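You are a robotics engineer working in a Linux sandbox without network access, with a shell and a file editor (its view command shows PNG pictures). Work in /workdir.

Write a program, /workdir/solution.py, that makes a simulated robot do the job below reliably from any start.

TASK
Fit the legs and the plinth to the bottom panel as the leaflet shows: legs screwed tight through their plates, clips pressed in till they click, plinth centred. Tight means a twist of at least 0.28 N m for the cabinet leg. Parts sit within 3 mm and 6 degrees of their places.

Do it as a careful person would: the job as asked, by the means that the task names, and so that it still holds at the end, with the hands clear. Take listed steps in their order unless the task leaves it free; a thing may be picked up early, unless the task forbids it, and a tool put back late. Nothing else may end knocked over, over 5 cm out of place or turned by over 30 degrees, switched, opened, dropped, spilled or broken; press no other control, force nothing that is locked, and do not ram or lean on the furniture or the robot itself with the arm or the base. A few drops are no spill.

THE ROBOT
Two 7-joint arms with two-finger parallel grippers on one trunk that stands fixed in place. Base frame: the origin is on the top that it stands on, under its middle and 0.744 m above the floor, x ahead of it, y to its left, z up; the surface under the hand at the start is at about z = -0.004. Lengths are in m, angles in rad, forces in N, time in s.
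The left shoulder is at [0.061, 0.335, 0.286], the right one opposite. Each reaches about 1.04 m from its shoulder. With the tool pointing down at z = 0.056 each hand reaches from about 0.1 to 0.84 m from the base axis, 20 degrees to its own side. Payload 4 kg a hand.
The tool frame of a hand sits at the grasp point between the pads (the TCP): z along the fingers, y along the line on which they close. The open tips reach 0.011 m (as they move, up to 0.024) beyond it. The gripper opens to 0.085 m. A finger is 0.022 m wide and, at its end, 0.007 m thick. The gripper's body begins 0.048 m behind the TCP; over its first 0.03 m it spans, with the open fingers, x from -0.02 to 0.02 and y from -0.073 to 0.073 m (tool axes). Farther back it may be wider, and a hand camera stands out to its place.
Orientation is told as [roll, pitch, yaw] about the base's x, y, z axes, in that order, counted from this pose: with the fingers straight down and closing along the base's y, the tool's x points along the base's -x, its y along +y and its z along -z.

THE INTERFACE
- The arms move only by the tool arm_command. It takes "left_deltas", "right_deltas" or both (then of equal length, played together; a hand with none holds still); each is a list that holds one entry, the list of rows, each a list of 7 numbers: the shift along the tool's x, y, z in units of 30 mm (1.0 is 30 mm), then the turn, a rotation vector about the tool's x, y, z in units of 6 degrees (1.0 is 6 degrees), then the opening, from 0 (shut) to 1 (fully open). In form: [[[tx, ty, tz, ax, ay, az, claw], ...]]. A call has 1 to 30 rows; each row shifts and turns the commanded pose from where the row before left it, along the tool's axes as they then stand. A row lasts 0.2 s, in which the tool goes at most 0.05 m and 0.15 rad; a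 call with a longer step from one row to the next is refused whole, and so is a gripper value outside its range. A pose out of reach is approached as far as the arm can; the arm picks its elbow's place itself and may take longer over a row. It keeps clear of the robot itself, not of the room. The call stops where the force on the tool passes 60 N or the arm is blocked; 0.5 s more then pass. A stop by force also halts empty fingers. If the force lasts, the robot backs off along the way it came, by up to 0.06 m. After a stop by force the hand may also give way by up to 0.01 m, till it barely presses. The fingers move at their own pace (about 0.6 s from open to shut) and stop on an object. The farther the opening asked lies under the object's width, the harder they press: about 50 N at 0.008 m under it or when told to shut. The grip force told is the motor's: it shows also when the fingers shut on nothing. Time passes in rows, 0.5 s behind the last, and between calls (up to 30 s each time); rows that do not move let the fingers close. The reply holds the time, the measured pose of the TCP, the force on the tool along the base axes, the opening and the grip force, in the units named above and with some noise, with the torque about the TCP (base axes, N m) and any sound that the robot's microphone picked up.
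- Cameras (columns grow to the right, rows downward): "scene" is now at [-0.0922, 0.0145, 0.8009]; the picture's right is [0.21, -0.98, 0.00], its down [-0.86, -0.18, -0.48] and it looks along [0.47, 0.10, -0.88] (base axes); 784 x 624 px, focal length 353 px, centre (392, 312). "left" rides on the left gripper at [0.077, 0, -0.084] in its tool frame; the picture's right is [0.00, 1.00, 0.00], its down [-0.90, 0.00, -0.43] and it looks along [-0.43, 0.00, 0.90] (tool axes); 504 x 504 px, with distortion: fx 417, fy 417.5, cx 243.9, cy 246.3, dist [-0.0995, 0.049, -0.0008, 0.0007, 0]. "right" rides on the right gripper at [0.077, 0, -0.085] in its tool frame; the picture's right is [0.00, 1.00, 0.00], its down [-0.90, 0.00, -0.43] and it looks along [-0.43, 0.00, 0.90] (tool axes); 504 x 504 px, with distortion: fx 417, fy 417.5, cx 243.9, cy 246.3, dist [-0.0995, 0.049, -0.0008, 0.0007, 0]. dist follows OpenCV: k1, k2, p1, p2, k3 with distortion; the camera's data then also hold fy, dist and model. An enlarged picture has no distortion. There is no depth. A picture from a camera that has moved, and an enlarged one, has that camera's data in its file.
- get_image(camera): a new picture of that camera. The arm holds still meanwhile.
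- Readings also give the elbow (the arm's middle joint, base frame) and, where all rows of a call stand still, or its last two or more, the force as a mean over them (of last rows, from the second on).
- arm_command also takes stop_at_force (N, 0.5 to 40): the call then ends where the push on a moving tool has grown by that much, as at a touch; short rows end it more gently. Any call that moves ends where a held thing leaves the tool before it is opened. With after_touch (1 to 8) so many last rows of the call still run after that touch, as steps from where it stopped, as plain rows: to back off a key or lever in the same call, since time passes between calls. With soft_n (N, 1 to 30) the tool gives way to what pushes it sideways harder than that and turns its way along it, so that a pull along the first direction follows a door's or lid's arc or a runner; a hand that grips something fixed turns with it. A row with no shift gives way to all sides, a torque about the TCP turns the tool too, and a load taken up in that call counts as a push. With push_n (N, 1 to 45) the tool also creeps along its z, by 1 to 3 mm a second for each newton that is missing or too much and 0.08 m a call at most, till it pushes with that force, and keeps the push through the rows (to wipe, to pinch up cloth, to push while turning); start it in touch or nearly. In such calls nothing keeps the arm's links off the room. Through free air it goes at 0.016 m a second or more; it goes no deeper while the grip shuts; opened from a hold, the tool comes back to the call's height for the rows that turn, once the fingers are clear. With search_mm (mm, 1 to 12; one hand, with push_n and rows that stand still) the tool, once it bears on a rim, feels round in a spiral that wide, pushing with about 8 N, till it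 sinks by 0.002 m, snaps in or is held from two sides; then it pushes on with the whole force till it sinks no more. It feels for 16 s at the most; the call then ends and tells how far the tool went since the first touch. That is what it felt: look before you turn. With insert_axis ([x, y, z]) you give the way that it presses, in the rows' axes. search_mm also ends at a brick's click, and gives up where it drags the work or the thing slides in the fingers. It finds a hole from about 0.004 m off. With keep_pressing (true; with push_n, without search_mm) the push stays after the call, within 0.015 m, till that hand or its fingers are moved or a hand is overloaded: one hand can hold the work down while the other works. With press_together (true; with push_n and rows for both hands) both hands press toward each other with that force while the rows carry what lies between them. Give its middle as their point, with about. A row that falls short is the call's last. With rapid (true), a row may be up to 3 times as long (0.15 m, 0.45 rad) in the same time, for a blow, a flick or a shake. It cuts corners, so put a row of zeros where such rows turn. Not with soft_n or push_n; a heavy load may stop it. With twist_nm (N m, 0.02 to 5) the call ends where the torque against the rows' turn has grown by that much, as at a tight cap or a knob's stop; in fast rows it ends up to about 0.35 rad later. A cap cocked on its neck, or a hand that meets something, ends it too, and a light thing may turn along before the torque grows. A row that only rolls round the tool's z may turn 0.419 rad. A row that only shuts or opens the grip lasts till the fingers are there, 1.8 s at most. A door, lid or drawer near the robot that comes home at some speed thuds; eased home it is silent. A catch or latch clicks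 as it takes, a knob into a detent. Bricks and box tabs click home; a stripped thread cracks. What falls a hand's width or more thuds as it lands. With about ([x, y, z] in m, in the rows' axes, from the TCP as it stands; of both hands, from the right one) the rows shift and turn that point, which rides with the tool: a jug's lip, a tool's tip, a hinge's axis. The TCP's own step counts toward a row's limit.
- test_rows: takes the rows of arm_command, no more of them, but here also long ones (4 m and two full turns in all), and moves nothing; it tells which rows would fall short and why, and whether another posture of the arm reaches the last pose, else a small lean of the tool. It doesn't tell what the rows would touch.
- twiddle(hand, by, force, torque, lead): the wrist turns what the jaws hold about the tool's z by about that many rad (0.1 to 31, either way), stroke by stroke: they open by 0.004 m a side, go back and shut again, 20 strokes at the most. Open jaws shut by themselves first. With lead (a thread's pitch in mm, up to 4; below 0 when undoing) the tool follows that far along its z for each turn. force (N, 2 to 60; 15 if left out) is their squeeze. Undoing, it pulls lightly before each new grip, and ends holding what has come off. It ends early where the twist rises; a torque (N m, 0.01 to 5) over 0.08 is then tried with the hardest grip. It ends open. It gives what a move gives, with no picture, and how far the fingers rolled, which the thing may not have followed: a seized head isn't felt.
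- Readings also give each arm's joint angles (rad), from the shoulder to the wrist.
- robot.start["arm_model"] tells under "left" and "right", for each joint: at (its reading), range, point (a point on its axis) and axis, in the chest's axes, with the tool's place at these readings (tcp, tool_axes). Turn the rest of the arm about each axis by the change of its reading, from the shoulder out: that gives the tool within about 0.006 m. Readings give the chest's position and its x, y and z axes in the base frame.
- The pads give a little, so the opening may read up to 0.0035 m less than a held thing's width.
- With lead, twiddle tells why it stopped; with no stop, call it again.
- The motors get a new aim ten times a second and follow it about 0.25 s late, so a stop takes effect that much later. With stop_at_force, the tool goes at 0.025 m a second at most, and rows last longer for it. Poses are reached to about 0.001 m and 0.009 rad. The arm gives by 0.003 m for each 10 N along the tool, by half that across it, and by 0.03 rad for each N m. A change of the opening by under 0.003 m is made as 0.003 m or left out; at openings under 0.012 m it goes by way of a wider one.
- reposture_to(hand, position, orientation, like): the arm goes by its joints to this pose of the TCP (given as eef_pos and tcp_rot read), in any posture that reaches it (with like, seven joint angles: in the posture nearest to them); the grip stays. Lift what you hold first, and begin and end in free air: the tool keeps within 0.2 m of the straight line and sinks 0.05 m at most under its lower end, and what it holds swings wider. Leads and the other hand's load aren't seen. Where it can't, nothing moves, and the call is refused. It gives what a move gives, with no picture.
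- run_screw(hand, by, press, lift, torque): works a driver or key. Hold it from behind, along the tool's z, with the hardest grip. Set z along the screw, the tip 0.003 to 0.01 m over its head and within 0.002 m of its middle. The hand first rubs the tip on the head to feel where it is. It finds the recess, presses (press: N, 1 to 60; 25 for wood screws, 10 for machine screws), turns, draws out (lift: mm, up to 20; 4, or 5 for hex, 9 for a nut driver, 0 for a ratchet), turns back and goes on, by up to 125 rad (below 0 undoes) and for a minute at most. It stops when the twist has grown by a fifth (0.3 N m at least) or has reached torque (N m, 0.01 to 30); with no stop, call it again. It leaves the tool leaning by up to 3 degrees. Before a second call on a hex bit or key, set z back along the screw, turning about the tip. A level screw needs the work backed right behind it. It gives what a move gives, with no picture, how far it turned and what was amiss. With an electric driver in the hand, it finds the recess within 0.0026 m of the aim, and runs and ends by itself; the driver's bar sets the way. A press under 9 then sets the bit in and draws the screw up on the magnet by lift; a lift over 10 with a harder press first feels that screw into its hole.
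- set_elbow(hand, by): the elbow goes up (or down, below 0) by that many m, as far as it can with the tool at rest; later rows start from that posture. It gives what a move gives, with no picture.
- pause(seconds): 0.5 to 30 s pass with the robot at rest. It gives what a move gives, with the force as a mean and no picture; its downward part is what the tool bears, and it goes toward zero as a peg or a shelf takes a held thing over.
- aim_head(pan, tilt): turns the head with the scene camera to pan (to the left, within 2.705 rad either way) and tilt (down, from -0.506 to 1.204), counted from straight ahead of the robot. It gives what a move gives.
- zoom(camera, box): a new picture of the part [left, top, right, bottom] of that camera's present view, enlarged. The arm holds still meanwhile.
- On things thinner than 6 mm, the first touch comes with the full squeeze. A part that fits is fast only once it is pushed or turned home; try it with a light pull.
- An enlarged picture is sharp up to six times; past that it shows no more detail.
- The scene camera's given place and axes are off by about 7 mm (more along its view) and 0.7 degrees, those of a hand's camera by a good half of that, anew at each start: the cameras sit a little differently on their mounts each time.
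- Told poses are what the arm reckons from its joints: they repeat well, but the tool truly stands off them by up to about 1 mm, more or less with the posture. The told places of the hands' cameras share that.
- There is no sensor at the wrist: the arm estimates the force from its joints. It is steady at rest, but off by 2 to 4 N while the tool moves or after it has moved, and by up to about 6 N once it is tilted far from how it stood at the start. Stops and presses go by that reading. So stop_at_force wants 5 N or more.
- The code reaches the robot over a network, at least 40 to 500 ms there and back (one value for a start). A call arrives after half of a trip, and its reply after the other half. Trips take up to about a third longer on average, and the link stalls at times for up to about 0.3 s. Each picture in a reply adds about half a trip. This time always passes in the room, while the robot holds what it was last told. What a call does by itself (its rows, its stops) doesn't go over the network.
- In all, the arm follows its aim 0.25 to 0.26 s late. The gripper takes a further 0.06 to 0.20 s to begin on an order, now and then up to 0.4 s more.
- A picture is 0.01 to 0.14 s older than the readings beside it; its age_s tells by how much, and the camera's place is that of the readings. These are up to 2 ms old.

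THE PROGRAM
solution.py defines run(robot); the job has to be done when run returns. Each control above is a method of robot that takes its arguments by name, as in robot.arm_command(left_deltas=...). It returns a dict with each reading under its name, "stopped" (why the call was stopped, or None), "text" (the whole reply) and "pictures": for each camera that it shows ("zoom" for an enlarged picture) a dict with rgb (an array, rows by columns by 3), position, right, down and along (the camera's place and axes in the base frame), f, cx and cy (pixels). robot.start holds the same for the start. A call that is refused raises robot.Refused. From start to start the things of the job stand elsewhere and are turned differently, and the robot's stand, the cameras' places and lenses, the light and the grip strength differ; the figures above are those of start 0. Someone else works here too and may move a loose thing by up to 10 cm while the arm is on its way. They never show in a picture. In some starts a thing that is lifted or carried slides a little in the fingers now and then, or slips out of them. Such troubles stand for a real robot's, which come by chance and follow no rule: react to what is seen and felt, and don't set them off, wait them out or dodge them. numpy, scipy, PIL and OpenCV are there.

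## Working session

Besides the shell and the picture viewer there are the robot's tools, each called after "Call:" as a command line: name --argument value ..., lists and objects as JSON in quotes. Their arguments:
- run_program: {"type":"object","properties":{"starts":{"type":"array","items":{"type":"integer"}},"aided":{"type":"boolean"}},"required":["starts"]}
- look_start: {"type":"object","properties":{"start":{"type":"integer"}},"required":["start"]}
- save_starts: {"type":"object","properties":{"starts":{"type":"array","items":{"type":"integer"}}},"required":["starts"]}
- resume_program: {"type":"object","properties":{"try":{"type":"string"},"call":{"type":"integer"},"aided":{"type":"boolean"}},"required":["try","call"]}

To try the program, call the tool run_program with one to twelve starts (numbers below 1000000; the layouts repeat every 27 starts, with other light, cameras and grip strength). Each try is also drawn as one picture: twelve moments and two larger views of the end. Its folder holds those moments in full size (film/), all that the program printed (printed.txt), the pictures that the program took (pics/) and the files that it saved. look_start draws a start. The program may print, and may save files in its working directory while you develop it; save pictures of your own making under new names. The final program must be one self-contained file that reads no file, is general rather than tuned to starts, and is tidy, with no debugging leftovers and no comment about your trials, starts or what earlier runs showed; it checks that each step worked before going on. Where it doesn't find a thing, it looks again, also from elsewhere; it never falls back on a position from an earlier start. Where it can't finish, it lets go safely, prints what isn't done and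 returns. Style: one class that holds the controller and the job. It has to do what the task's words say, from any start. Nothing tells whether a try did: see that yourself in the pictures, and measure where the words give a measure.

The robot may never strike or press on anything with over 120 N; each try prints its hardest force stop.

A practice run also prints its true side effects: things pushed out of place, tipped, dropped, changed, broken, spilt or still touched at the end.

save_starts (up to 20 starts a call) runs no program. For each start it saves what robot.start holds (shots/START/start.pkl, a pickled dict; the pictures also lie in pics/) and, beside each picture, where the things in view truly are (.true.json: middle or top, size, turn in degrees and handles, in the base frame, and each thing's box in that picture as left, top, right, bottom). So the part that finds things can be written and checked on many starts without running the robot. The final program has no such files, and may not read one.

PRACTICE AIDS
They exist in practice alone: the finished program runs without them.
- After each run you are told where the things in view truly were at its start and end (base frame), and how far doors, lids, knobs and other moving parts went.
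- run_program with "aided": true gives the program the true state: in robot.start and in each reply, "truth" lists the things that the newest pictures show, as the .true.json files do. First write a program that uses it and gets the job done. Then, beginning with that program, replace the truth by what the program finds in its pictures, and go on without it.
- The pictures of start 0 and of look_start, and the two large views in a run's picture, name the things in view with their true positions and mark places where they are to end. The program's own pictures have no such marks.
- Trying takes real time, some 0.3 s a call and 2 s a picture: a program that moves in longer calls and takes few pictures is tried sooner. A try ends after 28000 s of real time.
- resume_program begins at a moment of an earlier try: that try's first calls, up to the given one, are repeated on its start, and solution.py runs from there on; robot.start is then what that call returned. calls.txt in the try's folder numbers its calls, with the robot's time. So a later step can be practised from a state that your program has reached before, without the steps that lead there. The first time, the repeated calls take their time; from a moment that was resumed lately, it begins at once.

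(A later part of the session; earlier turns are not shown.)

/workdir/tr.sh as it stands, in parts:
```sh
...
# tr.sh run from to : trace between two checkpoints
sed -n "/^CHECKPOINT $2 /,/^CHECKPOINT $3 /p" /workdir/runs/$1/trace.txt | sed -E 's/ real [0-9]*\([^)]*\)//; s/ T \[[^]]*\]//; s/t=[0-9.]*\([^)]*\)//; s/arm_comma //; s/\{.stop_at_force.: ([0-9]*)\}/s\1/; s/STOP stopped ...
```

```bash
cd /workdir && sed -n 471,890p src/n_job.py
```

```text
        for height in (0.035, 0):
            least = max(0.3 - 0.03 * min(self.mishaps, 4), 0.62 * seen.share)
            views += self.without_others([self.look_at(hand, part.kind, seen.pose)], part)
            seen = refit(part.kind, seen.pose, SHOVES, views, SLIDING)
            log('before grasp', show(inverse(part.pose @ plan.same) @ seen.pose), '%.2f' % seen.share)
            if seen.share < least:
                self.panel.share *= part.seat is None
                raise RuntimeError(f"the {part.kind} has been moved")
            if height:
                self.glide(hand, lifted(seen.pose @ plan.grasp, height))
        goal = seen.pose @ plan.grasp
        if self.line(hand, goal, 0.004, stop_at_force=9) and length(place_of(goal) - place_of(self.tool(hand))) > 0.004:
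            raise RuntimeError(f"the fingers met something beside the {part.kind}")

    def take_hold(self, plan):
        self.grip(plan.hand, 0)
        if abs(self.gap(plan.hand) - plan.width) > 0.005:
            raise RuntimeError("the fingers did not close on the part")

    def note_held(self, part, plan):
        part.pose, part.grasp, part.final = inverse(plan.settled), plan.settled, plan.final
        part.share, part.waited = 1.0, False
        self.held = {plan.hand: part, other_hand(plan.hand): None}

    def pick(self, kind):
        """Pick up a loose part of the kind, or one that is in the way, by a grasp from which it can reach a seat."""
        if not self.loose(kind):
            self.search(kind)
        part = max(self.in_the_way() or self.loose(kind), key=lambda part: min(part.merit, 0.8) - 0.1 * part.tries
                   - 0.05 * length(middle(part) - middle(self.panel)))
        part.tries = max(part.tries, 0) + 1
        self.inspect(part)
        if part.seat is not None:
            return
        plan = self.plan_pick(part)
        self.map_obstacles()
        self.hover(plan)
        self.reach_for(part, plan)
        self.take_hold(plan)
        self.forget(part)
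        skin, up = apply(part.pose, SHAPES[kind].skin), 0.08 * Z
        self.note_held(part, plan)
        for leg in self.seated("leg"):
            away = min((skin - middle(leg)) * [1, 1, 0], key=length)
            if length(away) < 0.024:
                self.glide(plan.hand, shift(0.01 * unit(away) + 0.012 * Z) @ self.tool(plan.hand), 0.005)
        self.glide(plan.hand, shift(up) @ self.tool(plan.hand), 0.02)

    def see_held(self, hand, in_doubt=False):
        """Measure how the part lies in the fingers. Any may have slid; a round one may also have swivelled or rolled."""
        held, tool = self.held[hand], self.tool(hand)
        if self.gap(hand) < 0.004:
            raise RuntimeError(f"the {held.kind} has slipped out")
        part = make_thing(held.kind, tool @ shift(-place_of(held.pose @ held.grasp) * Y) @ held.pose)
        near, far = tool @ SLIPS @ inverse(tool), tool @ SLIDES @ inverse(tool)
        if held.kind == "plate":
            near = np.vstack([near, part.pose @ SPINS @ inverse(part.pose)])
        elif held.kind == "clip":
            square = make_thing("clip", tool @ inverse(held.grasp))
            part.pose = shift(middle(part) - middle(square)) @ square.pose
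            near, far = near[SLIPS[:, 0, 0] == 1], tool @ CLIP_SLIDES @ inverse(tool)
        views = self.without_others([self.look_at(hand, held.kind, part.pose)], part)
        maps = [prepared(view, self.bench, [*self.things, part]) for view in views if held.kind != "plinth"]
        seen = refit(held.kind, part.pose, near, views, NEARLY, maps)
        if in_doubt or seen.share < min(0.7, held.share - 0.04):
            wide = refit(held.kind, part.pose, far, views, NEARLY, maps)
            seen = wide if wide.merit > seen.merit + 0.03 and wide.share > 0.45 else seen
        log('in hand', show(inverse(part.pose) @ seen.pose), '%.2f' % seen.share)
        held.pose, held.share = inverse(tool) @ seen.pose if seen.share > HELD_SHARE else held.pose, seen.share

    def arrive(self, hand, posture):
        """Carry the held part to a posture; returns whether it still lies in the fingers as it did."""
        before = self.held[hand].pose
        self.go(hand, posture)
        self.see_held(hand)
        slide = self.held[hand].pose @ inverse(before)
        return length(place_of(slide)) < 0.003 and length(turn_of(slide)) < 0.07

    def insert(self, plan):
        """Lower the held part into its seat. Where it meets the rim, lift it and try a little aside."""
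        hand, held, seat = plan.hand, self.held[plan.hand], inverse(self.panel.pose) @ plan.goal
        if not self.arrive(hand, plan.over):
            return
        views = [self.look(hand)]
        if held.kind == "plinth":
            self.glide(hand, shift(0.03 * self.panel.pose[:3, 1] + 0.03 * Z) @ self.tool(hand))
        else:
            self.line(hand, shift((DEPTH[held.kind] + 0.022) * Z) @ plan.goal @ plan.grasp, 0.005, stop_at_force=8)
        if not self.locate_panel([*views, self.look(hand)], FLOATING) and not held.waited:
            held.waited = True
            raise RuntimeError("the panel is not where it was")
        clicks, over = self.clicks, shift((DEPTH[held.kind] + 0.005) * Z)
        for miss in MISSES[held.kind]:
            goal = self.panel.pose @ seat @ miss @ inverse(held.pose)
            if held.kind == "plinth":
                self.glide(hand, shift((self.tool(hand) - goal)[2, 3] * Z) @ goal)
            self.glide(hand, over @ goal, 0.015)
            self.glide(hand, over @ goal)
            bias = self.force(hand)
            self.line(hand, shift((PROUD[held.kind] - 0.006) * Z) @ goal, 0.0015, stop_at_force=7)
            if held.kind == "plinth":
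                self.bed_down(hand, bias)
            log('SHORT', (place_of(self.tool(hand)) - place_of(goal)) * 1e3)
            self.see_held(hand)
            off = inverse(self.panel.pose @ seat) @ self.tool(hand) @ held.pose
            log('off', show(off))
            if -0.007 < off[2, 3] < PROUD[held.kind] + 0.4 * DEPTH[held.kind] and off[2, 2] > np.cos(0.08):
                if held.kind == "clip":
                    self.push_home(hand, bias, clicks)
                self.release(hand)
                held.seat, held.tries = self.nearest_seat(held.kind, self.panel.pose @ seat), 0
                held.fast = held.kind == "clip" and self.clicks > clicks
                self.move_panel(self.panel.pose)
                return
            self.glide(hand, shift((over[2, 3] - off[2, 3]) * Z) @ self.tool(hand), 0.01)
            self.see_held(hand, in_doubt=True)
        held.final, self.panel.share = held.kind == "plinth", 0
        raise RuntimeError(f"the {held.kind} does not go in")

    def set_down(self, plan):
        if not self.arrive(plan.hand, plan.over):
            return
        goal = plan.goal @ inverse(self.held[plan.hand].pose)
        if not self.line(plan.hand, shift(0.03 * Z) @ goal, 0.005, stop_at_force=8):
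            self.line(plan.hand, shift(-0.002 * Z) @ goal, 0.003, stop_at_force=6)
        self.release(plan.hand)

    def hand_over(self, plan):
        """Pass the held part, in the air, to the other hand."""
        taker, giver = plan.hand, other_hand(plan.hand)
        if not self.arrive(giver, plan.offer):
            return
        self.hover(plan, alone=False)
        self.see_held(giver)
        held, back = self.held[giver], shift(-HOVER * Z)
        goal = self.tool(giver) @ held.pose @ plan.settled
        self.glide(taker, goal @ shift(-0.035 * Z))
        try:
            self.line(taker, goal, 0.004, stop_at_force=7)
            log('short of the part', show(inverse(goal) @ self.tool(taker)))
            if length(place_of(goal) - place_of(self.tool(taker))) > 0.004:
                raise RuntimeError("the hands did not meet")
            self.take_hold(plan)
        except RuntimeError:
            self.grip(taker, plan.width + 2 * plan.play)
            self.glide(taker, self.tool(taker) @ back, 0.02)
            raise
        self.grip(giver, self.gap(giver) + 0.012)
        self.note_held(held, plan)
        self.glide(giver, self.tool(giver) @ back, 0.02)

    def release(self, hand):
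        self.grip(hand, self.gap(hand) + 0.007)
        held, self.held[hand] = self.held[hand], None
        if held:
            held.pose = self.tool(hand) @ held.pose
            self.things.append(held)
        self.glide(hand, lifted(self.tool(hand), HOVER), 0.02)

    def deliver(self, hand):
        """Take the held part one move nearer to a seat: into it, on to the bench or into the other hand."""
        held = self.held[hand]
        self.see_held(hand)
        self.map_obstacles()
        unseen, due = 20 * (held.share < HELD_SHARE), held.kind == self.undone()[0]
        poses, extra = self.entries(held.kind)
        seating = self.plan_placing(hand, poses, extra + (unseen if held.final and due else np.inf))
        if seating.cost < 5:
            return self.insert(seating)
        held.ahead = held.ahead or self.look_ahead(held)
        laying = self.plan_placing(hand, held.ahead.stages, held.ahead.laid.clip(0, 50) + 50 * (held.kind == "plinth"))
        if laying.cost == np.inf:
            laying = self.plan_unloading(hand, 30 - 3 * min(self.mishaps, 7))
        passing = due and self.plan_passing(hand, min(seating.cost, laying.cost) - unseen)
        log('deliver', seating.cost, laying.cost, passing and passing.cost)
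        if passing and passing.cost < min(seating.cost, laying.cost) + 1.5:
            return self.hand_over(passing)
        if min(seating.cost, laying.cost) == np.inf:
            raise RuntimeError(f"no way on with the {held.kind}")
        return self.insert(seating) if seating.cost < laying.cost else self.set_down(laying)

    def reach_with_both(self, *plans):
        """Lower each hand's open fingers round a seated part."""
        first, second = plans
        self.make_room(second.hand, self.moving_balls(first.hand, first.over[None], self.load_balls(first.hand)))
        self.hover(first)
        self.hover(second, alone=False)
        for plan in reversed(plans):
            self.reach_for(plan.part, plan)

    def shift_panel(self):
        """Push the panel a little away from the robot by two of its legs."""
        self.panel.tries += 1
        move = self.plan_panel_shift()
        if move is None:
            return
        holds = self.plan_sliding(move)
        self.reach_with_both(*holds)
        ways = {}
        for hold in holds:
            self.grip(hold.hand, hold.opening)
            start = self.tool(hold.hand)
            ways[hold.hand] = partway(start, shift(0.002 * unit(place_of(move @ start - start))) @ move @ start, 14)
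        if not self.follow(ways, stop_at_force=20):
            self.move_panel(move @ self.panel.pose)
        self.panel.share = 0
        for hand in HANDS:
            self.release(hand)
        self.view_panel()

    # ------------------------------------------------------------ making fast

    def tighten(self, leg):
        """Screw the leg in, stroke by stroke, while the other hand keeps the panel from turning."""
        stroke, hold = self.plan_tightening(leg)
        hand = stroke.hand
        self.reach_with_both(stroke, hold)
        self.grip(hold.hand, hold.opening)
        start, wanted = self.tool(hand), TIGHT

        def rolled():
            return -turn_of(self.tool(hand) @ inverse(start))[2]

        def about_leg(tool, angle, lead=0.0):
            return tool @ inverse(stroke.grasp) @ shift(-lead * angle * Z) @ turn(Z, -angle) @ stroke.grasp

        def roll_by(angle, pace, lead, **options):
            steps = np.linspace(0, angle, int(abs(angle) / pace) + 2)[1:]
            stopped = self.follow({hand: [about_leg(self.tool(hand), step, lead) for step in steps]}, **options)
            if stopped and "torque" not in stopped:
                raise RuntimeError(stopped)

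        while not leg.fast:
            if leg.turned > THREAD_TURN + 12:
                leg.turned = THREAD_TURN
                raise RuntimeError("the leg does not get tight")
            roll_by(-stroke.arc - rolled(), 0.14, 0)
            if length(place_of(about_leg(start, -stroke.arc) - self.tool(hand))) > 0.0015:
                self.glide(hand, about_leg(start, -stroke.arc))
            before, bias, twists = rolled(), self.twist(hand), [0] * 8
            self.take_hold(stroke)
            roll_by(2 * stroke.arc, 0.05 if leg.turned + 2 * stroke.arc > THREAD_TURN - 1.5 else 0.14, 0.0006, twist_nm=SNUG)
            # Single readings of the twist scatter widely, so the last of the turn goes in small steps, by their mean.
            while rolled() < stroke.arc - 0.03 and not leg.fast:
                roll_by(0.025, 0.14, 0.0006)
                twists = [*twists[1:], self.twist(hand) - bias]
                leg.fast = np.mean(twists) > wanted
                # A weak grip slips before the full twist, so less is asked the longer the leg resists.
                wanted = max(wanted - 0.005 * (np.mean(twists) > 0.3), SNUG)
            leg.turned += rolled() - before
            log('stroke', leg.turned, '%.2f %.2f' % (np.mean(twists), wanted), np.round(twists, 2), bias, (place_of(self.tool(hand)) - place_of(start)) * 1e3, self.force(hand), self.force(hold.hand))
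            self.grip(hand, stroke.width + 2 * stroke.play)
        leg.seat = shift((SEATS["leg"][0] - leg.seat)[2, 3] * Z) @ leg.seat
        roll_by(-rolled(), 0.14, 0)
        self.glide(hand, lifted(self.tool(hand), HOVER))
        self.release(hold.hand)
        self.view_panel()

    def push_home(self, hand, bias, clicks, full=FULL_PUSH):
        """Press straight down, harder and harder, till there is a further click or the full force is reached."""
        for steps_left in reversed(range(8)):
            force = self.force(hand) - bias
            if self.clicks > clicks or force[2] > full:
                return
            step = 0.0003 * force * [1, 1, 0] - min(0.0035, 0.0004 * (full + 3 - force[2])) * Z
            if not steps_left:
                # A stretched arm gives so far that it would count as blocked in a pause: it does the rest in one go.
                self.line(hand, shift(12 * step) @ self.tool(hand), length(step),
                          stop_at_force=float(np.clip(full - force[2], 5, 40)))
            elif self.follow({hand: shift([step / 2, step]) @ self.tool(hand)}):
                return

    def press(self, clip):
        """Press the clip home, by turns in a grip that sets it square and with the tips of the shut fingers."""
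        gripped = clip.tries % 2
        plan = self.plan_touch(clip, CLIP_HOLDS if gripped else PRESSES, 0.004 * gripped)
        hand, clicks, square = plan.hand, self.clicks, clip.pose @ plan.same @ plan.grasp
        self.hover(plan)
        self.reach_for(clip, plan)
        if gripped:
            self.take_hold(plan)
            self.glide(hand, shift(place_of(self.tool(hand) - square)) @ square)
        bias = self.force(hand)
        self.line(hand, shift(-0.013 * Z) @ self.tool(hand), 0.0015, stop_at_force=6)
        self.push_home(hand, bias, clicks)
        down = not gripped and (square - self.tool(hand))[2, 3] > 0.005
        # A clip that is down on the panel and yields to none of three full pushes was home already.
        clip.pushes += down
        clip.fast = self.clicks > clicks or clip.pushes >= 3
        self.release(hand)
        if not clip.fast:
            clip.seat = clip.seat if gripped or down else None
            self.reviewed.discard("clip")
            raise RuntimeError("the clip did not click")

    def bed_down(self, hand, bias):
        """Press the plinth on to the floors of its clips, and harder if one of them has sprung out."""
        self.push_home(hand, bias, self.clicks, FIRM_PUSH)
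        if self.sprung:
            self.push_home(hand, bias, self.clicks)

    def centre(self, plinth):
        """Slide the plinth along in its clips, unless it is centred."""
        plinth.fast = abs(plinth.seat[0, 3]) < min(0.0007 + 0.0003 * plinth.tries, 0.0025) and not self.sprung
        if plinth.fast:
            return
        plan = self.plan_touch(plinth, GRASPS["plinth"], 0.005)
        self.hover(plan)
        self.reach_for(plinth, plan)
        self.reviewed.discard("plinth")
        bias = self.force(plan.hand)
        self.take_hold(plan)
        along = shift(-plinth.seat[0, 3] * self.panel.pose[:3, 0])
        self.glide(plan.hand, shift(0.003 * Z) @ along @ self.tool(plan.hand), 0.002)
        plinth.seat = shift(-plinth.seat[0, 3] * X) @ plinth.seat
        self.bed_down(plan.hand, bias)
        self.release(plan.hand)
        if self.sprung:
            raise RuntimeError("a clip has sprung out under the plinth")

    # ------------------------------------------------------------ the whole job

    def begin(self):
        if self.bench is None:
            for hand in HANDS:
                self.calibrate(hand)
            self.find_wall()
        for hand in HANDS:
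            self.glide(hand, shift(max(0.36 - self.tool(hand)[2, 3], 0) * Z) @ self.tool(hand))
        self.take_stock()
        self.view_panel()
        self.panel.home = self.panel.pose
        self.reviewed.add("panel")

    def undone(self):
        """The kinds of parts, in the leaflet's order, that are not all fast yet."""
        return [kind for kind, seats in SEATS.items() if sum(part.fast for part in self.seated(kind)) < len(seats)]

    def advance(self, kind):
        """Do the next thing that the leaflet's step for that kind still needs."""
        if "panel" not in self.reviewed:
            self.begin()
        elif any(self.held.values()):
            self.deliver("left" if self.held["left"] else "right")
        elif kind == "clip" and self.panel.tries < 6 and self.clip_strain(self.panel.pose) > CRAMPED + 2 * self.mishaps:
            self.shift_panel()
        elif len(self.free_seats(kind)):
            self.pick(kind)
        elif kind not in self.reviewed:
            self.review(kind)
        else:
            part = min((part for part in self.seated(kind) if not part.fast), key=lambda part: part.tries)
            part.tries += 1
            if kind == "plate":
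                part.fast = True
            else:
                {"leg": self.tighten, "clip": self.press, "plinth": self.centre}[kind](part)

    def recover(self):
        """After a mishap: note what has slipped out, lift the hands, and find the panel if it is in doubt."""
        for hand, held in self.held.items():
            low = self.tool(hand)[2, 3] < self.top + 0.11
            if held:
                self.grip(hand, 0)
            if held and self.gap(hand) < 0.004:
                held.pose, held.tries, self.held[hand] = self.tool(hand) @ held.pose, -9, None
                held.pose = shift((self.top + 0.015 - middle(held)[2]) * Z) @ held.pose
                self.things.append(held)
            if low and self.held[hand]:
                self.glide(hand, shift(0.05 * Z) @ self.tool(hand), 0.02)
            elif low:
                self.release(hand)
            elif self.held[hand] and self.cornered > 6:
                self.unload(hand)
        if "panel" in self.reviewed and self.panel.share < PANEL_SHARE:
            self.view_panel()

    def unload(self, hand):
        """Lay down what the hand holds: on a free place if it can get there, else where it is."""
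        plan = self.plan_unloading(hand)
        if plan.cost < np.inf:
            self.travel(hand, plan.over)
        self.line(hand, shift((self.top - self.tool(hand)[2, 3]) * Z) @ self.tool(hand), 0.004, stop_at_force=6)
        self.release(hand)

    def stand_clear(self):
        """Lay down what is still held and take both hands away from the work."""
        self.map_obstacles()
        for hand in HANDS:
            if self.held[hand]:
                self.unload(hand)
            self.make_room(hand, np.array([[[*middle(self.panel), 0.08]]]))

    def work(self):
        most, idle, troubled = 0, 0, False
        while self.undone() and idle < 30:
            try:
                if troubled:
                    self.recover()
                checkpoint(self, self.undone()[0])
                troubled = False
                self.advance(self.undone()[0])
            except MISHAPS as error:
                print(f"Trying again: {error}")
                self.mishaps, troubled = self.mishaps + 1, True
            done = sum(1 + thing.fast for thing in self.things if thing.seat is not None)
            most, idle, self.mishaps = (done, 0, 0) if done > most else (most, idle + 1, self.mishaps)
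        try:
            self.recover()
            self.stand_clear()
        except MISHAPS as error:
            print(f"The hands could not be cleared: {error}")
        print("Not done: " + ", ".join(self.undone()) if self.undone() else "All parts are fitted.")
```

```bash
cd /workdir && cat src/e_arm.py; sed -n "/^CHECKPOINT 7[0-9][0-9] /,/^CHECKPOINT 8[1-9][0-9] /p" runs/044_start91/trace.txt | awk '/^CHECKPOINT 7[6-9]/{f=1} f' | sed -E 's/ real [0-9]*\([^)]*\)//; s/; the comm.*//' | cut -c1-260 | head -90
```

```text
# ---------------------------------------------------------------- the arms

FULL_OPENING = 0.085
PAD_BALLS = np.r_[0:11, 24:35]


def other_hand(hand):
    return HANDS[hand == "left"]


def make_arm(model, chest):
    """The arm's joint axes and tool pose with all joints at zero, where it stands straight up."""
    pose, points, axes = chest, [], []
    for at, point, axis in zip(model["at"], np.array(model["point"]), unit(np.array(model["axis"]))):
        points.append(place_of(pose, point))
        axes.append(pose[:3, :3] @ axis)
        pose = pose @ shift(point) @ turn(axis, -at) @ shift(-point)
    tool = shift(model["tcp"])
    tool[:3, :3] = Rotation.from_matrix(np.transpose(model["tool_axes"])).as_matrix()
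    low, high = np.transpose(model["range"])
    return SimpleNamespace(points=np.array(points), axes=np.array(axes), tool=pose @ tool, low=low, high=high,
                           sense=np.sign(np.sum(axes, 1)))


def forward(arm, angles):
    """For postures (n, 7): the joints' places (n, 7, 3) and the tool's poses (n, 4, 4)."""
    pose, places = np.tile(np.eye(4), (len(angles), 1, 1)), []
    for point, axis, angle in zip(arm.points, arm.axes, np.transpose(angles)):
        places.append(place_of(pose, point))
        pose = pose @ (shift(point) @ turn(axis, angle) @ shift(-point))
    return np.stack(places, 1), pose @ arm.tool


def solve_posture(arm, poses, swing):
    """Postures for tool poses (n, 4, 4), the elbow swung aside from its top by swing; and their room to the limits."""
    shoulder, elbow, wrist = arm.points[[1, 3, 5], 2]
    upper, fore = elbow - shoulder, wrist - elbow
    span = place_of(poses, (0, 0, wrist - arm.tool[2, 3])) - [*arm.points[0, :2], shoulder]
    far, way = length(span), unit(span)
    bend = np.arccos(((far ** 2 - upper ** 2 - fore ** 2) / (2 * upper * fore)).clip(-1, 1))
    rise = np.arctan2(fore * np.sin(bend), upper + fore * np.cos(bend))[:, None]
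    top = unit(Z - way * way[:, 2:])
    swing = np.broadcast_to(swing, far.shape)[:, None]
    up = np.cos(rise) * way + np.sin(rise) * (np.cos(swing) * top + np.sin(swing) * np.cross(way, top))
    out = span - upper * up
    lean = np.where(((out - up * (out * up).sum(1, keepdims=True))[:, :2] * up[:, :2]).sum(1) >= 0, 1, -1)
    q1, q2 = heading(up * lean[:, None]), lean * np.arccos(up[:, 2].clip(-1, 1))
    frame = (turn(Z, q1) @ turn(Y, q2))[:, :3, :3]
    q3 = heading(np.einsum("nji,nj->ni", frame, out))
    frame = frame @ (turn(Z, q3) @ turn(Y, bend))[:, :3, :3]
    rest = np.swapaxes(frame, 1, 2) @ poses[:, :3, :3] @ arm.tool[:3, :3].T
    flip = np.where(np.abs(heading(rest[:, :, 2])) < 2.0, 1, -1)
    q5, q6 = heading(rest[:, :, 2] * flip[:, None]), flip * np.arccos(rest[:, 2, 2].clip(-1, 1))
    q7 = np.arctan2(flip * rest[:, 2, 1], -flip * rest[:, 2, 0])
    angles = np.stack([q1, q2, q3, bend, q5, q6, q7], 1) * arm.sense
    return angles, np.minimum(np.minimum(angles - arm.low, arm.high - angles).min(1), bend - 0.2)


def hand_balls(opening):
    """Balls (x, y, z, radius) in the tool's frame that fill the fingers, the gripper, its cameras and the wrist."""
    y, z = opening * 500, finger_reach(opening) * 1e3
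    half = [(x, y + 3.3, z - back, 4) for x, back in ((-6, 4), (0, 4), (6, 4), (-7.3, 9), (7.3, 9), (-7.3, 15),
                                                      (7.3, 15), (-7.3, 23), (7.3, 23), (-7.3, 32), (7.3, 32))]
    half += [(0, y + 7, z - 19, 7.5), (0, y + 8, z - 29, 9)]
    half += [(x, y + 11, z - 46, 13) for x in (-7, 7)] + [(x, y / 2 + 12, z / 2 - 57, 14) for x in (-7, 7)]
    half += [(0, y + 20, z - 53, 11), (0, 0.6 * y + 40, z / 2 - 57, 12), (0, 0.3 * y + 53, -76, 16), (0, 42, -88, 20)]
    half += [(0, 20, -75, 26), (81, 10, -92, 27), (58, 25, -168, 28)]
    middle = [(0, 0, -105, 39), (0, 0, -135, 42), (45, 0, -120, 25), (0, 0, -170, 48), (0, 0, -215, 48),
              (0, 0, -260, 52), (0, 0, -310, 62)]
    return np.vstack([half, np.multiply(half, [1, -1, 1, 1]), middle]) * 1e-3


def carried_balls(balls, poses):
    centres = apply(poses, balls[:, :3])
    return np.concatenate([centres, np.broadcast_to(balls[:, 3:], centres.shape[:-1] + (1,))], -1)


def link_balls(places):
    """Balls (n, m, 4) that fill the upper arm and the forearm."""
    balls = []
    for a, b, parts in ((1, 3, ((0.2, 62), (0.4, 52), (0.6, 52), (0.8, 62), (1, 75))),
                        (3, 5, ((0.2, 62), (0.4, 52), (0.6, 48), (0.8, 52)))):
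        for share, radius in parts:
            balls.append(np.c_[places[:, a] + share * (places[:, b] - places[:, a]), np.full(len(places), radius * 1e-3)])
    return np.stack(balls, 1)


def column_balls(arm, above=0.0):
    """Balls that fill the column on which the arm stands, and so much room above it."""
    x, y, top = *arm.points[0, :2], arm.points[1, 2]
    return np.array([(x, y, z, 0.052) for z in np.arange(0, top - 0.05, 0.03)]
                    + [(x, y, top + z, 0.072) for z in np.arange(0, above + 0.01, 0.05)])


MAST_BALLS = np.vstack([np.linspace((-0.015, 0, 0.12, 0.035), (-0.19, 0, 0.75, 0.06), 20),
                        [(0, 0, 0.015, 0.055), (0.035, 0, 0.07, 0.04), (-0.04, 0, 0.08, 0.05), (-0.1, 0, 0.8, 0.15)]])
# The room round the fingers that the robot itself keeps free of its columns.
GUARD_BALLS = np.array([(0, y, -0.03, 0.047) for y in (-0.035, 0.035)])


def ball_gap(balls, others):
    """The least gap between each set of balls (n, m, 4) and the other balls (k, 4)."""
    flat = balls.reshape(-1, 4)
    gaps = [(cdist(batch[:, :3], others[:, :3]) - others[:, 3]).min(1) - batch[:, 3]
            for batch in np.array_split(flat, len(flat) * len(others) // 100000 + 1)]
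    return np.concatenate(gaps).reshape(balls.shape[:2]).min(1)
CHECKPOINT 769 clip
> advance clip
> deliver right
   view 177 right look_at pics/828_zoom.png
in hand p=(0.6 0.2 -1.3) r=(-1.2 0.4 1.7) 0.87
deliver inf 6.469788026719193 None
> set_down 
   #771 t=1441.7(+5.3) reposture r p [0.4739, -0.2922, 0.2492] F [0.2, 0.8, -0.2] T [-0.27, 0.16, 0.01] w 0.0339 75.6 dq 1.34 off 0.02 q [-0.22  0.35  0.05  1.75 -0.53  1.19 -0.79]  
   #772 t=1443.5(+1.8) reposture r p [0.4424, -0.4345, 0.0944] F [1.8, 0.8, -0.2] T [-0.21, 0.01, 0.2] w 0.0339 75.7 dq 0.38 off 0.01 q [-0.59  0.71  0.01  1.76 -0.5   1.08 -0.65]  
   view 178 right look_at pics/831_zoom.png
in hand p=(-0.0 -1.5 -0.4) r=(-1.1 -0.2 0.4) 0.88
   #774 t=1446.8(+3.3) arm_comma r p [0.4405, -0.4367, 0.0495] F [1.0, 0.4, 1.0] T [-0.05, 0.12, 0.08] w 0.0339 76.1 {'stop_at_force': 8}  
   #775 t=1449.8(+3.0) arm_comma r p [0.4404, -0.4358, 0.0196] F [1.2, 0.0, 0.2] T [-0.14, -0.03, 0.04] w 0.0339 75.4 {'stop_at_force': 6}  
   #776 t=1450.9(+1.1) arm_comma r p [0.4403, -0.4357, 0.0195] F [1.1, 0.4, 0.5] T [-0.18, -0.04, 0.03] w 0.0403 0.1   
   #777 t=1452.4(+1.5) arm_comma r p [0.4402, -0.4365, 0.0947] F [2.2, -1.1, -0.7] T [0.18, 0.13, 0.07] w 0.0403 0.1   
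CHECKPOINT 777 clip
> advance clip
> pick clip
> inspect ('clip', array([0.386, 0.485, 0.001]))
> scan [0.394 0.486 0.002] 0.25
   #778 t=1454.6(+2.2) reposture l p [0.44, 0.4482, 0.4626] F [-0.2, -2.0, -0.6] T [0.25, -0.12, 0.02] w 0.0851 0.1 dq 0.35 off 0.01 q [-0.31  0.15 -0.    1.2  -0.    1.7   2.33]  
   #779 t=1457.3(+2.7) reposture l p [0.3963, 0.5234, 0.15] F [0.1, -0.4, -0.3] T [-0.16, -0.25, 0.21] w 0.0851 0.1 dq 0.57 off 0.03 q [-0.76  0.55 -0.03  1.75 -0.29  1.12  2.47]  
   view 179 left scan pics/838_zoom.png
   #781 t=1458.5(+1.2) arm_comma l p [0.3672, 0.5064, 0.1486] F [-0.6, 0.0, -1.1] T [-0.07, -0.3, 0.23] w 0.0851 0.2   
   view 180 left scan pics/840_zoom.png
   #783 t=1460.0(+1.5) arm_comma l p [0.4139, 0.4934, 0.1472] F [-1.3, -1.0, -1.7] T [0.08, -0.42, 0.07] w 0.0851 0.1   
   view 181 left scan pics/842_zoom.png
seen clip p=(385.8 484.2 2.3) r=(63.9 75.6 76.6) 0.79 1.28 moved [-0.3669 -0.3396  0.7199]
> plan_pick ('clip', array([0.386, 0.484, 0.002]))
pick plan left 0.6 of 5.9 w34 [0. 0. 0.] p=(0.0 17.4 12.0) r=(-69.3 69.3 69.3)
   #785 t=1463.0(+3.0) arm_comma l p [0.4139, 0.4931, 0.1474] F [-1.1, 0.3, -0.2] T [-0.08, -0.48, 0.08] w 0.0484 0.0   
   #786 t=1470.0(+7.0) reposture l p [0.3977, 0.4856, 0.095] F [-1.0, 0.0, -0.2] T [0.01, -0.18, 0.08] w 0.0484 0.0 dq 2.12 off 0.01 q [-0.44  0.46 -0.    2.07 -0.01  0.6   0.28]  
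   view 182 left look_at pics/845_zoom.png
before grasp p=(-0.0 -0.0 0.6) r=(-0.0 0.1 0.0) 0.75
   #788 t=1471.6(+1.6) arm_comma l p [0.3986, 0.4859, 0.0542] F [-1.3, -1.1, 2.1] T [0.22, -0.3, 0.06] w 0.0484 0.0   
   view 183 left look_at pics/847_zoom.png
before grasp p=(-0.1 -0.0 0.6) r=(-0.0 0.1 0.0) 0.72
   #790 t=1474.6(+3.0) arm_comma l p [0.3978, 0.4855, 0.0205] F [-1.0, -0.5, 0.6] T [0.01, -0.14, 0.06] w 0.0484 0.1 {'stop_at_force': 9}  
   #791 t=1475.9(+1.3) arm_comma l p [0.3979, 0.4856, 0.0208] F [-1.1, -0.6, 0.9] T [0.0, -0.14, 0.04] w 0.0339 75.5   
   #792 t=1477.4(+1.5) arm_comma l p [0.3973, 0.4861, 0.1007] F [0.7, -1.3, -1.5] T [0.09, -0.23, 0.08] w 0.0339 75.9   
CHECKPOINT 792 clip
> advance clip
> deliver left
   view 184 left look_at pics/851_zoom.png
in hand p=(0.4 -2.9 -0.5) r=(1.6 0.1 -0.2) 0.82
deliver inf 6.910079852037483 6.180787472667521
> hand_over 
   REFUSED reposture_to reposture_to was refused: it found no way there; nothing moved {'hand': 'left', 'position': array([0.408, 0.199, 0.215]), 'orientation': array([-0.491,  0.492,  1.949]), 'like': array([ 0.251, -0.026, -0.114,  2.521, -0.3  , -0.035,  1.
   #794 t=1481.4(+4.0) reposture l p [0.4417, 0.3283, 0.1547] F [0.4, 1.2, -0.2] T [-0.15, -0.1, -0.02] w 0.0339 75.8 dq 0.36 off 0.01 q [-0.1   0.21 -0.07  2.29 -0.14  0.29  0.63]  
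   #795 t=1483.3(+1.9) reposture l p [0.407, 0.1935, 0.214] F [0.6, -9.2, -2.8] T [0.75, -0.42, 0.55] w 0.0339 75.4 dq 0.37 off 0.22 q [ 0.05 -0.02 -0.33  2.52 -0.09 -0.04  0.79]  
   REFUSED reposture_to reposture_to was refused: it found no way there; nothing moved {'hand': 'left', 'position': array([ 0.462, -0.139,  0.134]), 'orientation': array([-0.777,  0.633,  1.644]), 'like': array([ 1.105,  0.717, -0.   ,  2.036, -0.893, -0.674, 
   #796 t=1484.4(+1.1) reposture l p [0.3895, 0.1351, 0.1969] F [6.2, -35.8, -9.8] T [2.26, -0.2, 1.5] w 0.0339 76.0 dq 0.53 off 0.47 q [ 0.1   0.07 -0.43  2.5  -0.11 -0.08  0.75] STOP stopped (left hand): the force on the tool passed its limit at 103 N (the r
FAIL hand_over stopped (left hand): the force on the tool passed its limit at 103 N (the readings are from after the stop)
FAIL deliver stopped (left hand): the force on the tool passed its limit at 103 N (the readings are from after the stop)
FAIL advance stopped (left hand): the force on the tool passed its limit at 103 N (the readings are from after the stop)
> recover
   #797 t=1485.4(+1.0) arm_comma l p [0.4118, 0.2067, 0.2193] F [-5.1, -49.4, -13.2] T [3.7, -1.21, 3.06] w 0.0339 75.9   
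   #798 t=1486.7(+1.3) arm_comma r p [0.4414, -0.4359, 0.0956] F [1.6, -0.4, 0.6] T [-0.14, 0.06, 0.25] w 0.0476 0.2   
   #799 t=1488.3(+1.6) arm_comma r p [0.4408, -0.4358, 0.1706] F [0.7, 0.2, -0.3] T [-0.17, -0.17, 0.05] w 0.0476 0.1   
CHECKPOINT 799 clip
> advance clip
> deliver left
   view 185 left look_at pics/861_zoom.png
in hand p=(0.4 -0.5 6.6) r=(0.5 0.4 0.3) 0.14
deliver inf 7.640576417584805 None
> set_down 
   REFUSED reposture_to reposture_to was refused: it found no way there; nothing moved {'hand': 'left', 'position': array([0.434, 0.44 , 0.101]), 'orientation': array([-0.003,  0.028, -1.048]), 'like': array([-0.665,  0.565, -0.557,  1.968,  0.468,  0.749, -2.
   REFUSED reposture_to reposture_to was refused: it found no way there; nothing moved {'hand': 'left', 'position': array([0.439, 0.314, 0.155]), 'orientation': array([ 0.197,  0.254, -2.599]), 'like': array([-0.328,  0.242, -0.393,  2.257,  0.188,  0.347, -0.
   REFUSED reposture_to reposture_to was refused: it found no way there; nothing moved {'hand': 'left', 'position': array([0.431, 0.271, 0.189]), 'orientation': array([-0.034,  0.518,  2.893]), 'like': array([-0.159,  0.081, -0.312,  2.401,  0.049,  0.145,  0.
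   #801 t=1494.0(+5.7) reposture l p [0.421, 0.2325, 0.2221] F [0.9, -4.5, -0.2] T [0.19, -0.06, 0.17] w 0.0339 76.3 dq 0.39 off 0.34 q [-0.04 -0.04 -0.3   2.52 -0.17 -0.04  0.78] STOP stopped (left hand): the force on the tool passed its limit at 73 N (the re
FAIL set_down stopped (left hand): the force on the tool passed its limit at 73 N (the readings are from after the stop)
FAIL deliver stopped (left hand): the force on the tool passed its limit at 73 N (the readings are from after the stop)
FAIL advance stopped (left hand): the force on the tool passed its limit at 73 N (the readings are from after the stop)
> recover
   #802 t=1495.1(+1.1) arm_comma l p [0.4231, 0.2591, 0.23] F [3.1, -22.3, -3.5] T [1.56, -0.24, 1.33] w 0.0339 75.6  STOP stopped in row 1 (left hand): the force on the tool passed its limit at 81 N (the readings are from after the stop)
CHECKPOINT 802 clip
> advance clip
> deliver left
   view 186 left look_at pics/867_zoom.png
in hand p=(2.9 9.5 -5.9) r=(0.2 -0.1 -0.2) 0.52
deliver inf 25.60749275349111 10.715423161944534
> hand_over 
   #804 t=1498.9(+3.8) reposture l p [0.4361, 0.2636, 0.2284] F [-0.2, 4.9, 1.5] T [-0.53, 0.03, -0.3] w 0.0339 75.3 dq 1.02 off 1.02 q [-0.12 -0.04 -0.29  2.48 -0.12  0.01  0.74] STOP stopped (left hand): the force on the tool passed its limit at 75 N (the re
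FAIL hand_over stopped (left hand): the force on the tool passed its limit at 75 N (the readings are from after the stop)
FAIL deliver stopped (left hand): the force on the tool passed its limit at 75 N (the readings are from after the stop)
FAIL advance stopped (left hand): the force on the tool passed its limit at 75 N (the readings are from after the stop)
> recover
   #805 t=1499.8(+0.9) arm_comma l p [0.4342, 0.2803, 0.2281] F [-4.2, -7.0, -5.4] T [0.58, -0.85, 0.43] w 0.0339 75.9  STOP stopped in row 1 (left hand): the force on the tool passed its limit at 87 N (the readings are from after the stop)
CHECKPOINT 805 clip
> advance clip
```

```bash
cd /workdir && ls runs/044_start91 runs/044_start91/film; sed -n "/^CHECKPOINT 805 /,/^CHECKPOINT 8[3-9][0-9] /p" runs/044_start91/trace.txt | sed -E 's/ real [0-9]*\([^)]*\)//; s/; the comm.*//' | cut -c1-230 | head -30; grep -n "^ *79[4-9]\|^ *80[0-6]" runs/044_start91/calls.txt | cut -c1-300
```

```text
runs/044_start91:
calls.txt
ck_0.pkl
ck_1013.pkl
ck_1020.pkl
ck_108.pkl
ck_126.pkl
ck_141.pkl
ck_145.pkl
ck_157.pkl
ck_172.pkl
ck_186.pkl
ck_205.pkl
ck_223.pkl
ck_230.pkl
ck_244.pkl
ck_257.pkl
ck_277.pkl
ck_290.pkl
ck_304.pkl
ck_311.pkl
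ck_353.pkl
ck_368.pkl
ck_381.pkl
ck_388.pkl
ck_481.pkl
ck_569.pkl
ck_664.pkl
ck_68.pkl
ck_754.pkl
ck_769.pkl
ck_777.pkl
ck_792.pkl
ck_799.pkl
ck_802.pkl
ck_805.pkl
ck_807.pkl
ck_810.pkl
ck_827.pkl
ck_83.pkl
ck_842.pkl
ck_860.pkl
ck_90.pkl
ck_904.pkl
ck_916.pkl
ck_935.pkl
ck_950.pkl
ck_969.pkl
ck_976.pkl
ck_991.pkl
ck_998.pkl
film
film.png
pics
printed.txt
solution.py
trace.txt
views.pkl

runs/044_start91/film:
00_0s.png
01_53s.png
02_121s.png
03_196s.png
04_312s.png
05_434s.png
06_679s.png
07_885s.png
08_1089s.png
09_1342s.png
10_1566s.png
11_1843s.png
CHECKPOINT 805 clip
> advance clip
> deliver left
   view 187 left look_at pics/870_zoom.png
in hand p=(1.5 -11.1 -10.2) r=(2.3 2.3 1.1) 0.58
deliver inf 9.546747860173417 10.67109776953215
> hand_over 
   REFUSED reposture_to reposture_to was refused: it found no way there; nothing moved {'hand': 'left', 'position': array([0.292, 0.032, 0.19 ]), 'orientation': array([0.346, 0.532, 1.874]), 'like': array([-0.324,  0.477, -0.973, 
   REFUSED reposture_to reposture_to was refused: it found no way there; nothing moved {'hand': 'left', 'position': array([0.383, 0.158, 0.168]), 'orientation': array([-0.084,  0.401,  2.052]), 'like': array([-0.275,  0.213, -0.66
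FAIL hand_over reposture_to was refused: it found no way there; nothing moved
FAIL deliver reposture_to was refused: it found no way there; nothing moved
FAIL advance reposture_to was refused: it found no way there; nothing moved
> recover
   #807 t=1506.3(+6.5) arm_comma l p [0.4392, 0.2653, 0.2239] F [2.7, -48.4, -19.6] T [3.75, -1.02, 2.83] w 0.0339 76.0   
CHECKPOINT 807 clip
> advance clip
> deliver left
   view 188 left look_at pics/874_zoom.png
in hand p=(-0.1 -1.1 -1.0) r=(2.5 0.5 0.3) 0.65
deliver inf 10.958373993213975 10.499065542624653
> hand_over 
   #809 t=1509.1(+2.8) reposture l p [0.4397, 0.2822, 0.2315] F [-0.9, -0.9, -0.8] T [0.16, -0.39, -0.02] w 0.0 55.3 dq 0.84 off 0.85 q [-0.2  -0.05 -0.32  2.47 -0.09  0.02  0.71] STOP stopped (left hand): the held thing left the 
FAIL hand_over stopped (left hand): the held thing left the tool
FAIL deliver stopped (left hand): the held thing left the tool
FAIL advance stopped (left hand): the held thing left the tool
> recover
   #810 t=1510.0(+0.9) arm_comma l p [0.4398, 0.2822, 0.2316] F [-1.0, -0.8, -0.8] T [0.15, -0.39, -0.01] w 0.0 55.3   
CHECKPOINT 810 clip
> advance clip
> pick clip
794:794 1481.4 s reposture_to
795:795 1483.3 s reposture_to
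796:796 1484.4 s reposture_to
797:797 1485.4 s arm_command
798:798 1486.7 s arm_command
799:799 1488.3 s arm_command
800:800 1488.5 s zoom
801:801 1494.0 s reposture_to
802:802 1495.1 s arm_command
803:803 1495.3 s zoom
804:804 1498.9 s reposture_to
805:805 1499.8 s arm_command
806:806 1500.0 s zoom
```

```bash
cd /workdir && ls runs/044_start91/pics | awk -F_ '$1>=849 && $1<=880' | paste -sd' '; cat tools_montage.py | head -20
```

```text
851_zoom.json 851_zoom.png 861_zoom.json 861_zoom.png 867_zoom.json 867_zoom.png 870_zoom.json 870_zoom.png 874_zoom.json 874_zoom.png
import cv2, numpy as np, pickle, sys
ims=[]
for s in range(27):
    d=pickle.load(open(f'shots/{s}/start.pkl','rb'))
    im=cv2.cvtColor(d['pictures']['scene']['rgb'],cv2.COLOR_RGB2BGR).copy()
    cv2.putText(im,str(s),(10,40),0,1.2,(0,255,255),2)
    ims.append(im)
while len(ims)%4: ims.append(np.zeros_like(ims[0]))
for k in range(0,len(ims),4):
    cv2.imwrite(f'tmp/m{k//4}.png',np.vstack([np.hstack(ims[k:k+2]),np.hstack(ims[k+2:k+4])]))
```

```bash
cd /workdir && python3 -c "
import cv2,numpy as np
ims=[cv2.resize(cv2.imread(f'runs/044_start91/pics/{n}_zoom.png'),(400,400)) for n in (851,861,867,870,874)]
ims.append(cv2.resize(cv2.imread('runs/044_start91/film/10_1566s.png'),(400,400)))
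cv2.imwrite('tmp/a.png',np.vstack([np.hstack(ims[:3]),np.hstack(ims[3:])]))"
```

```text
(no output)
```

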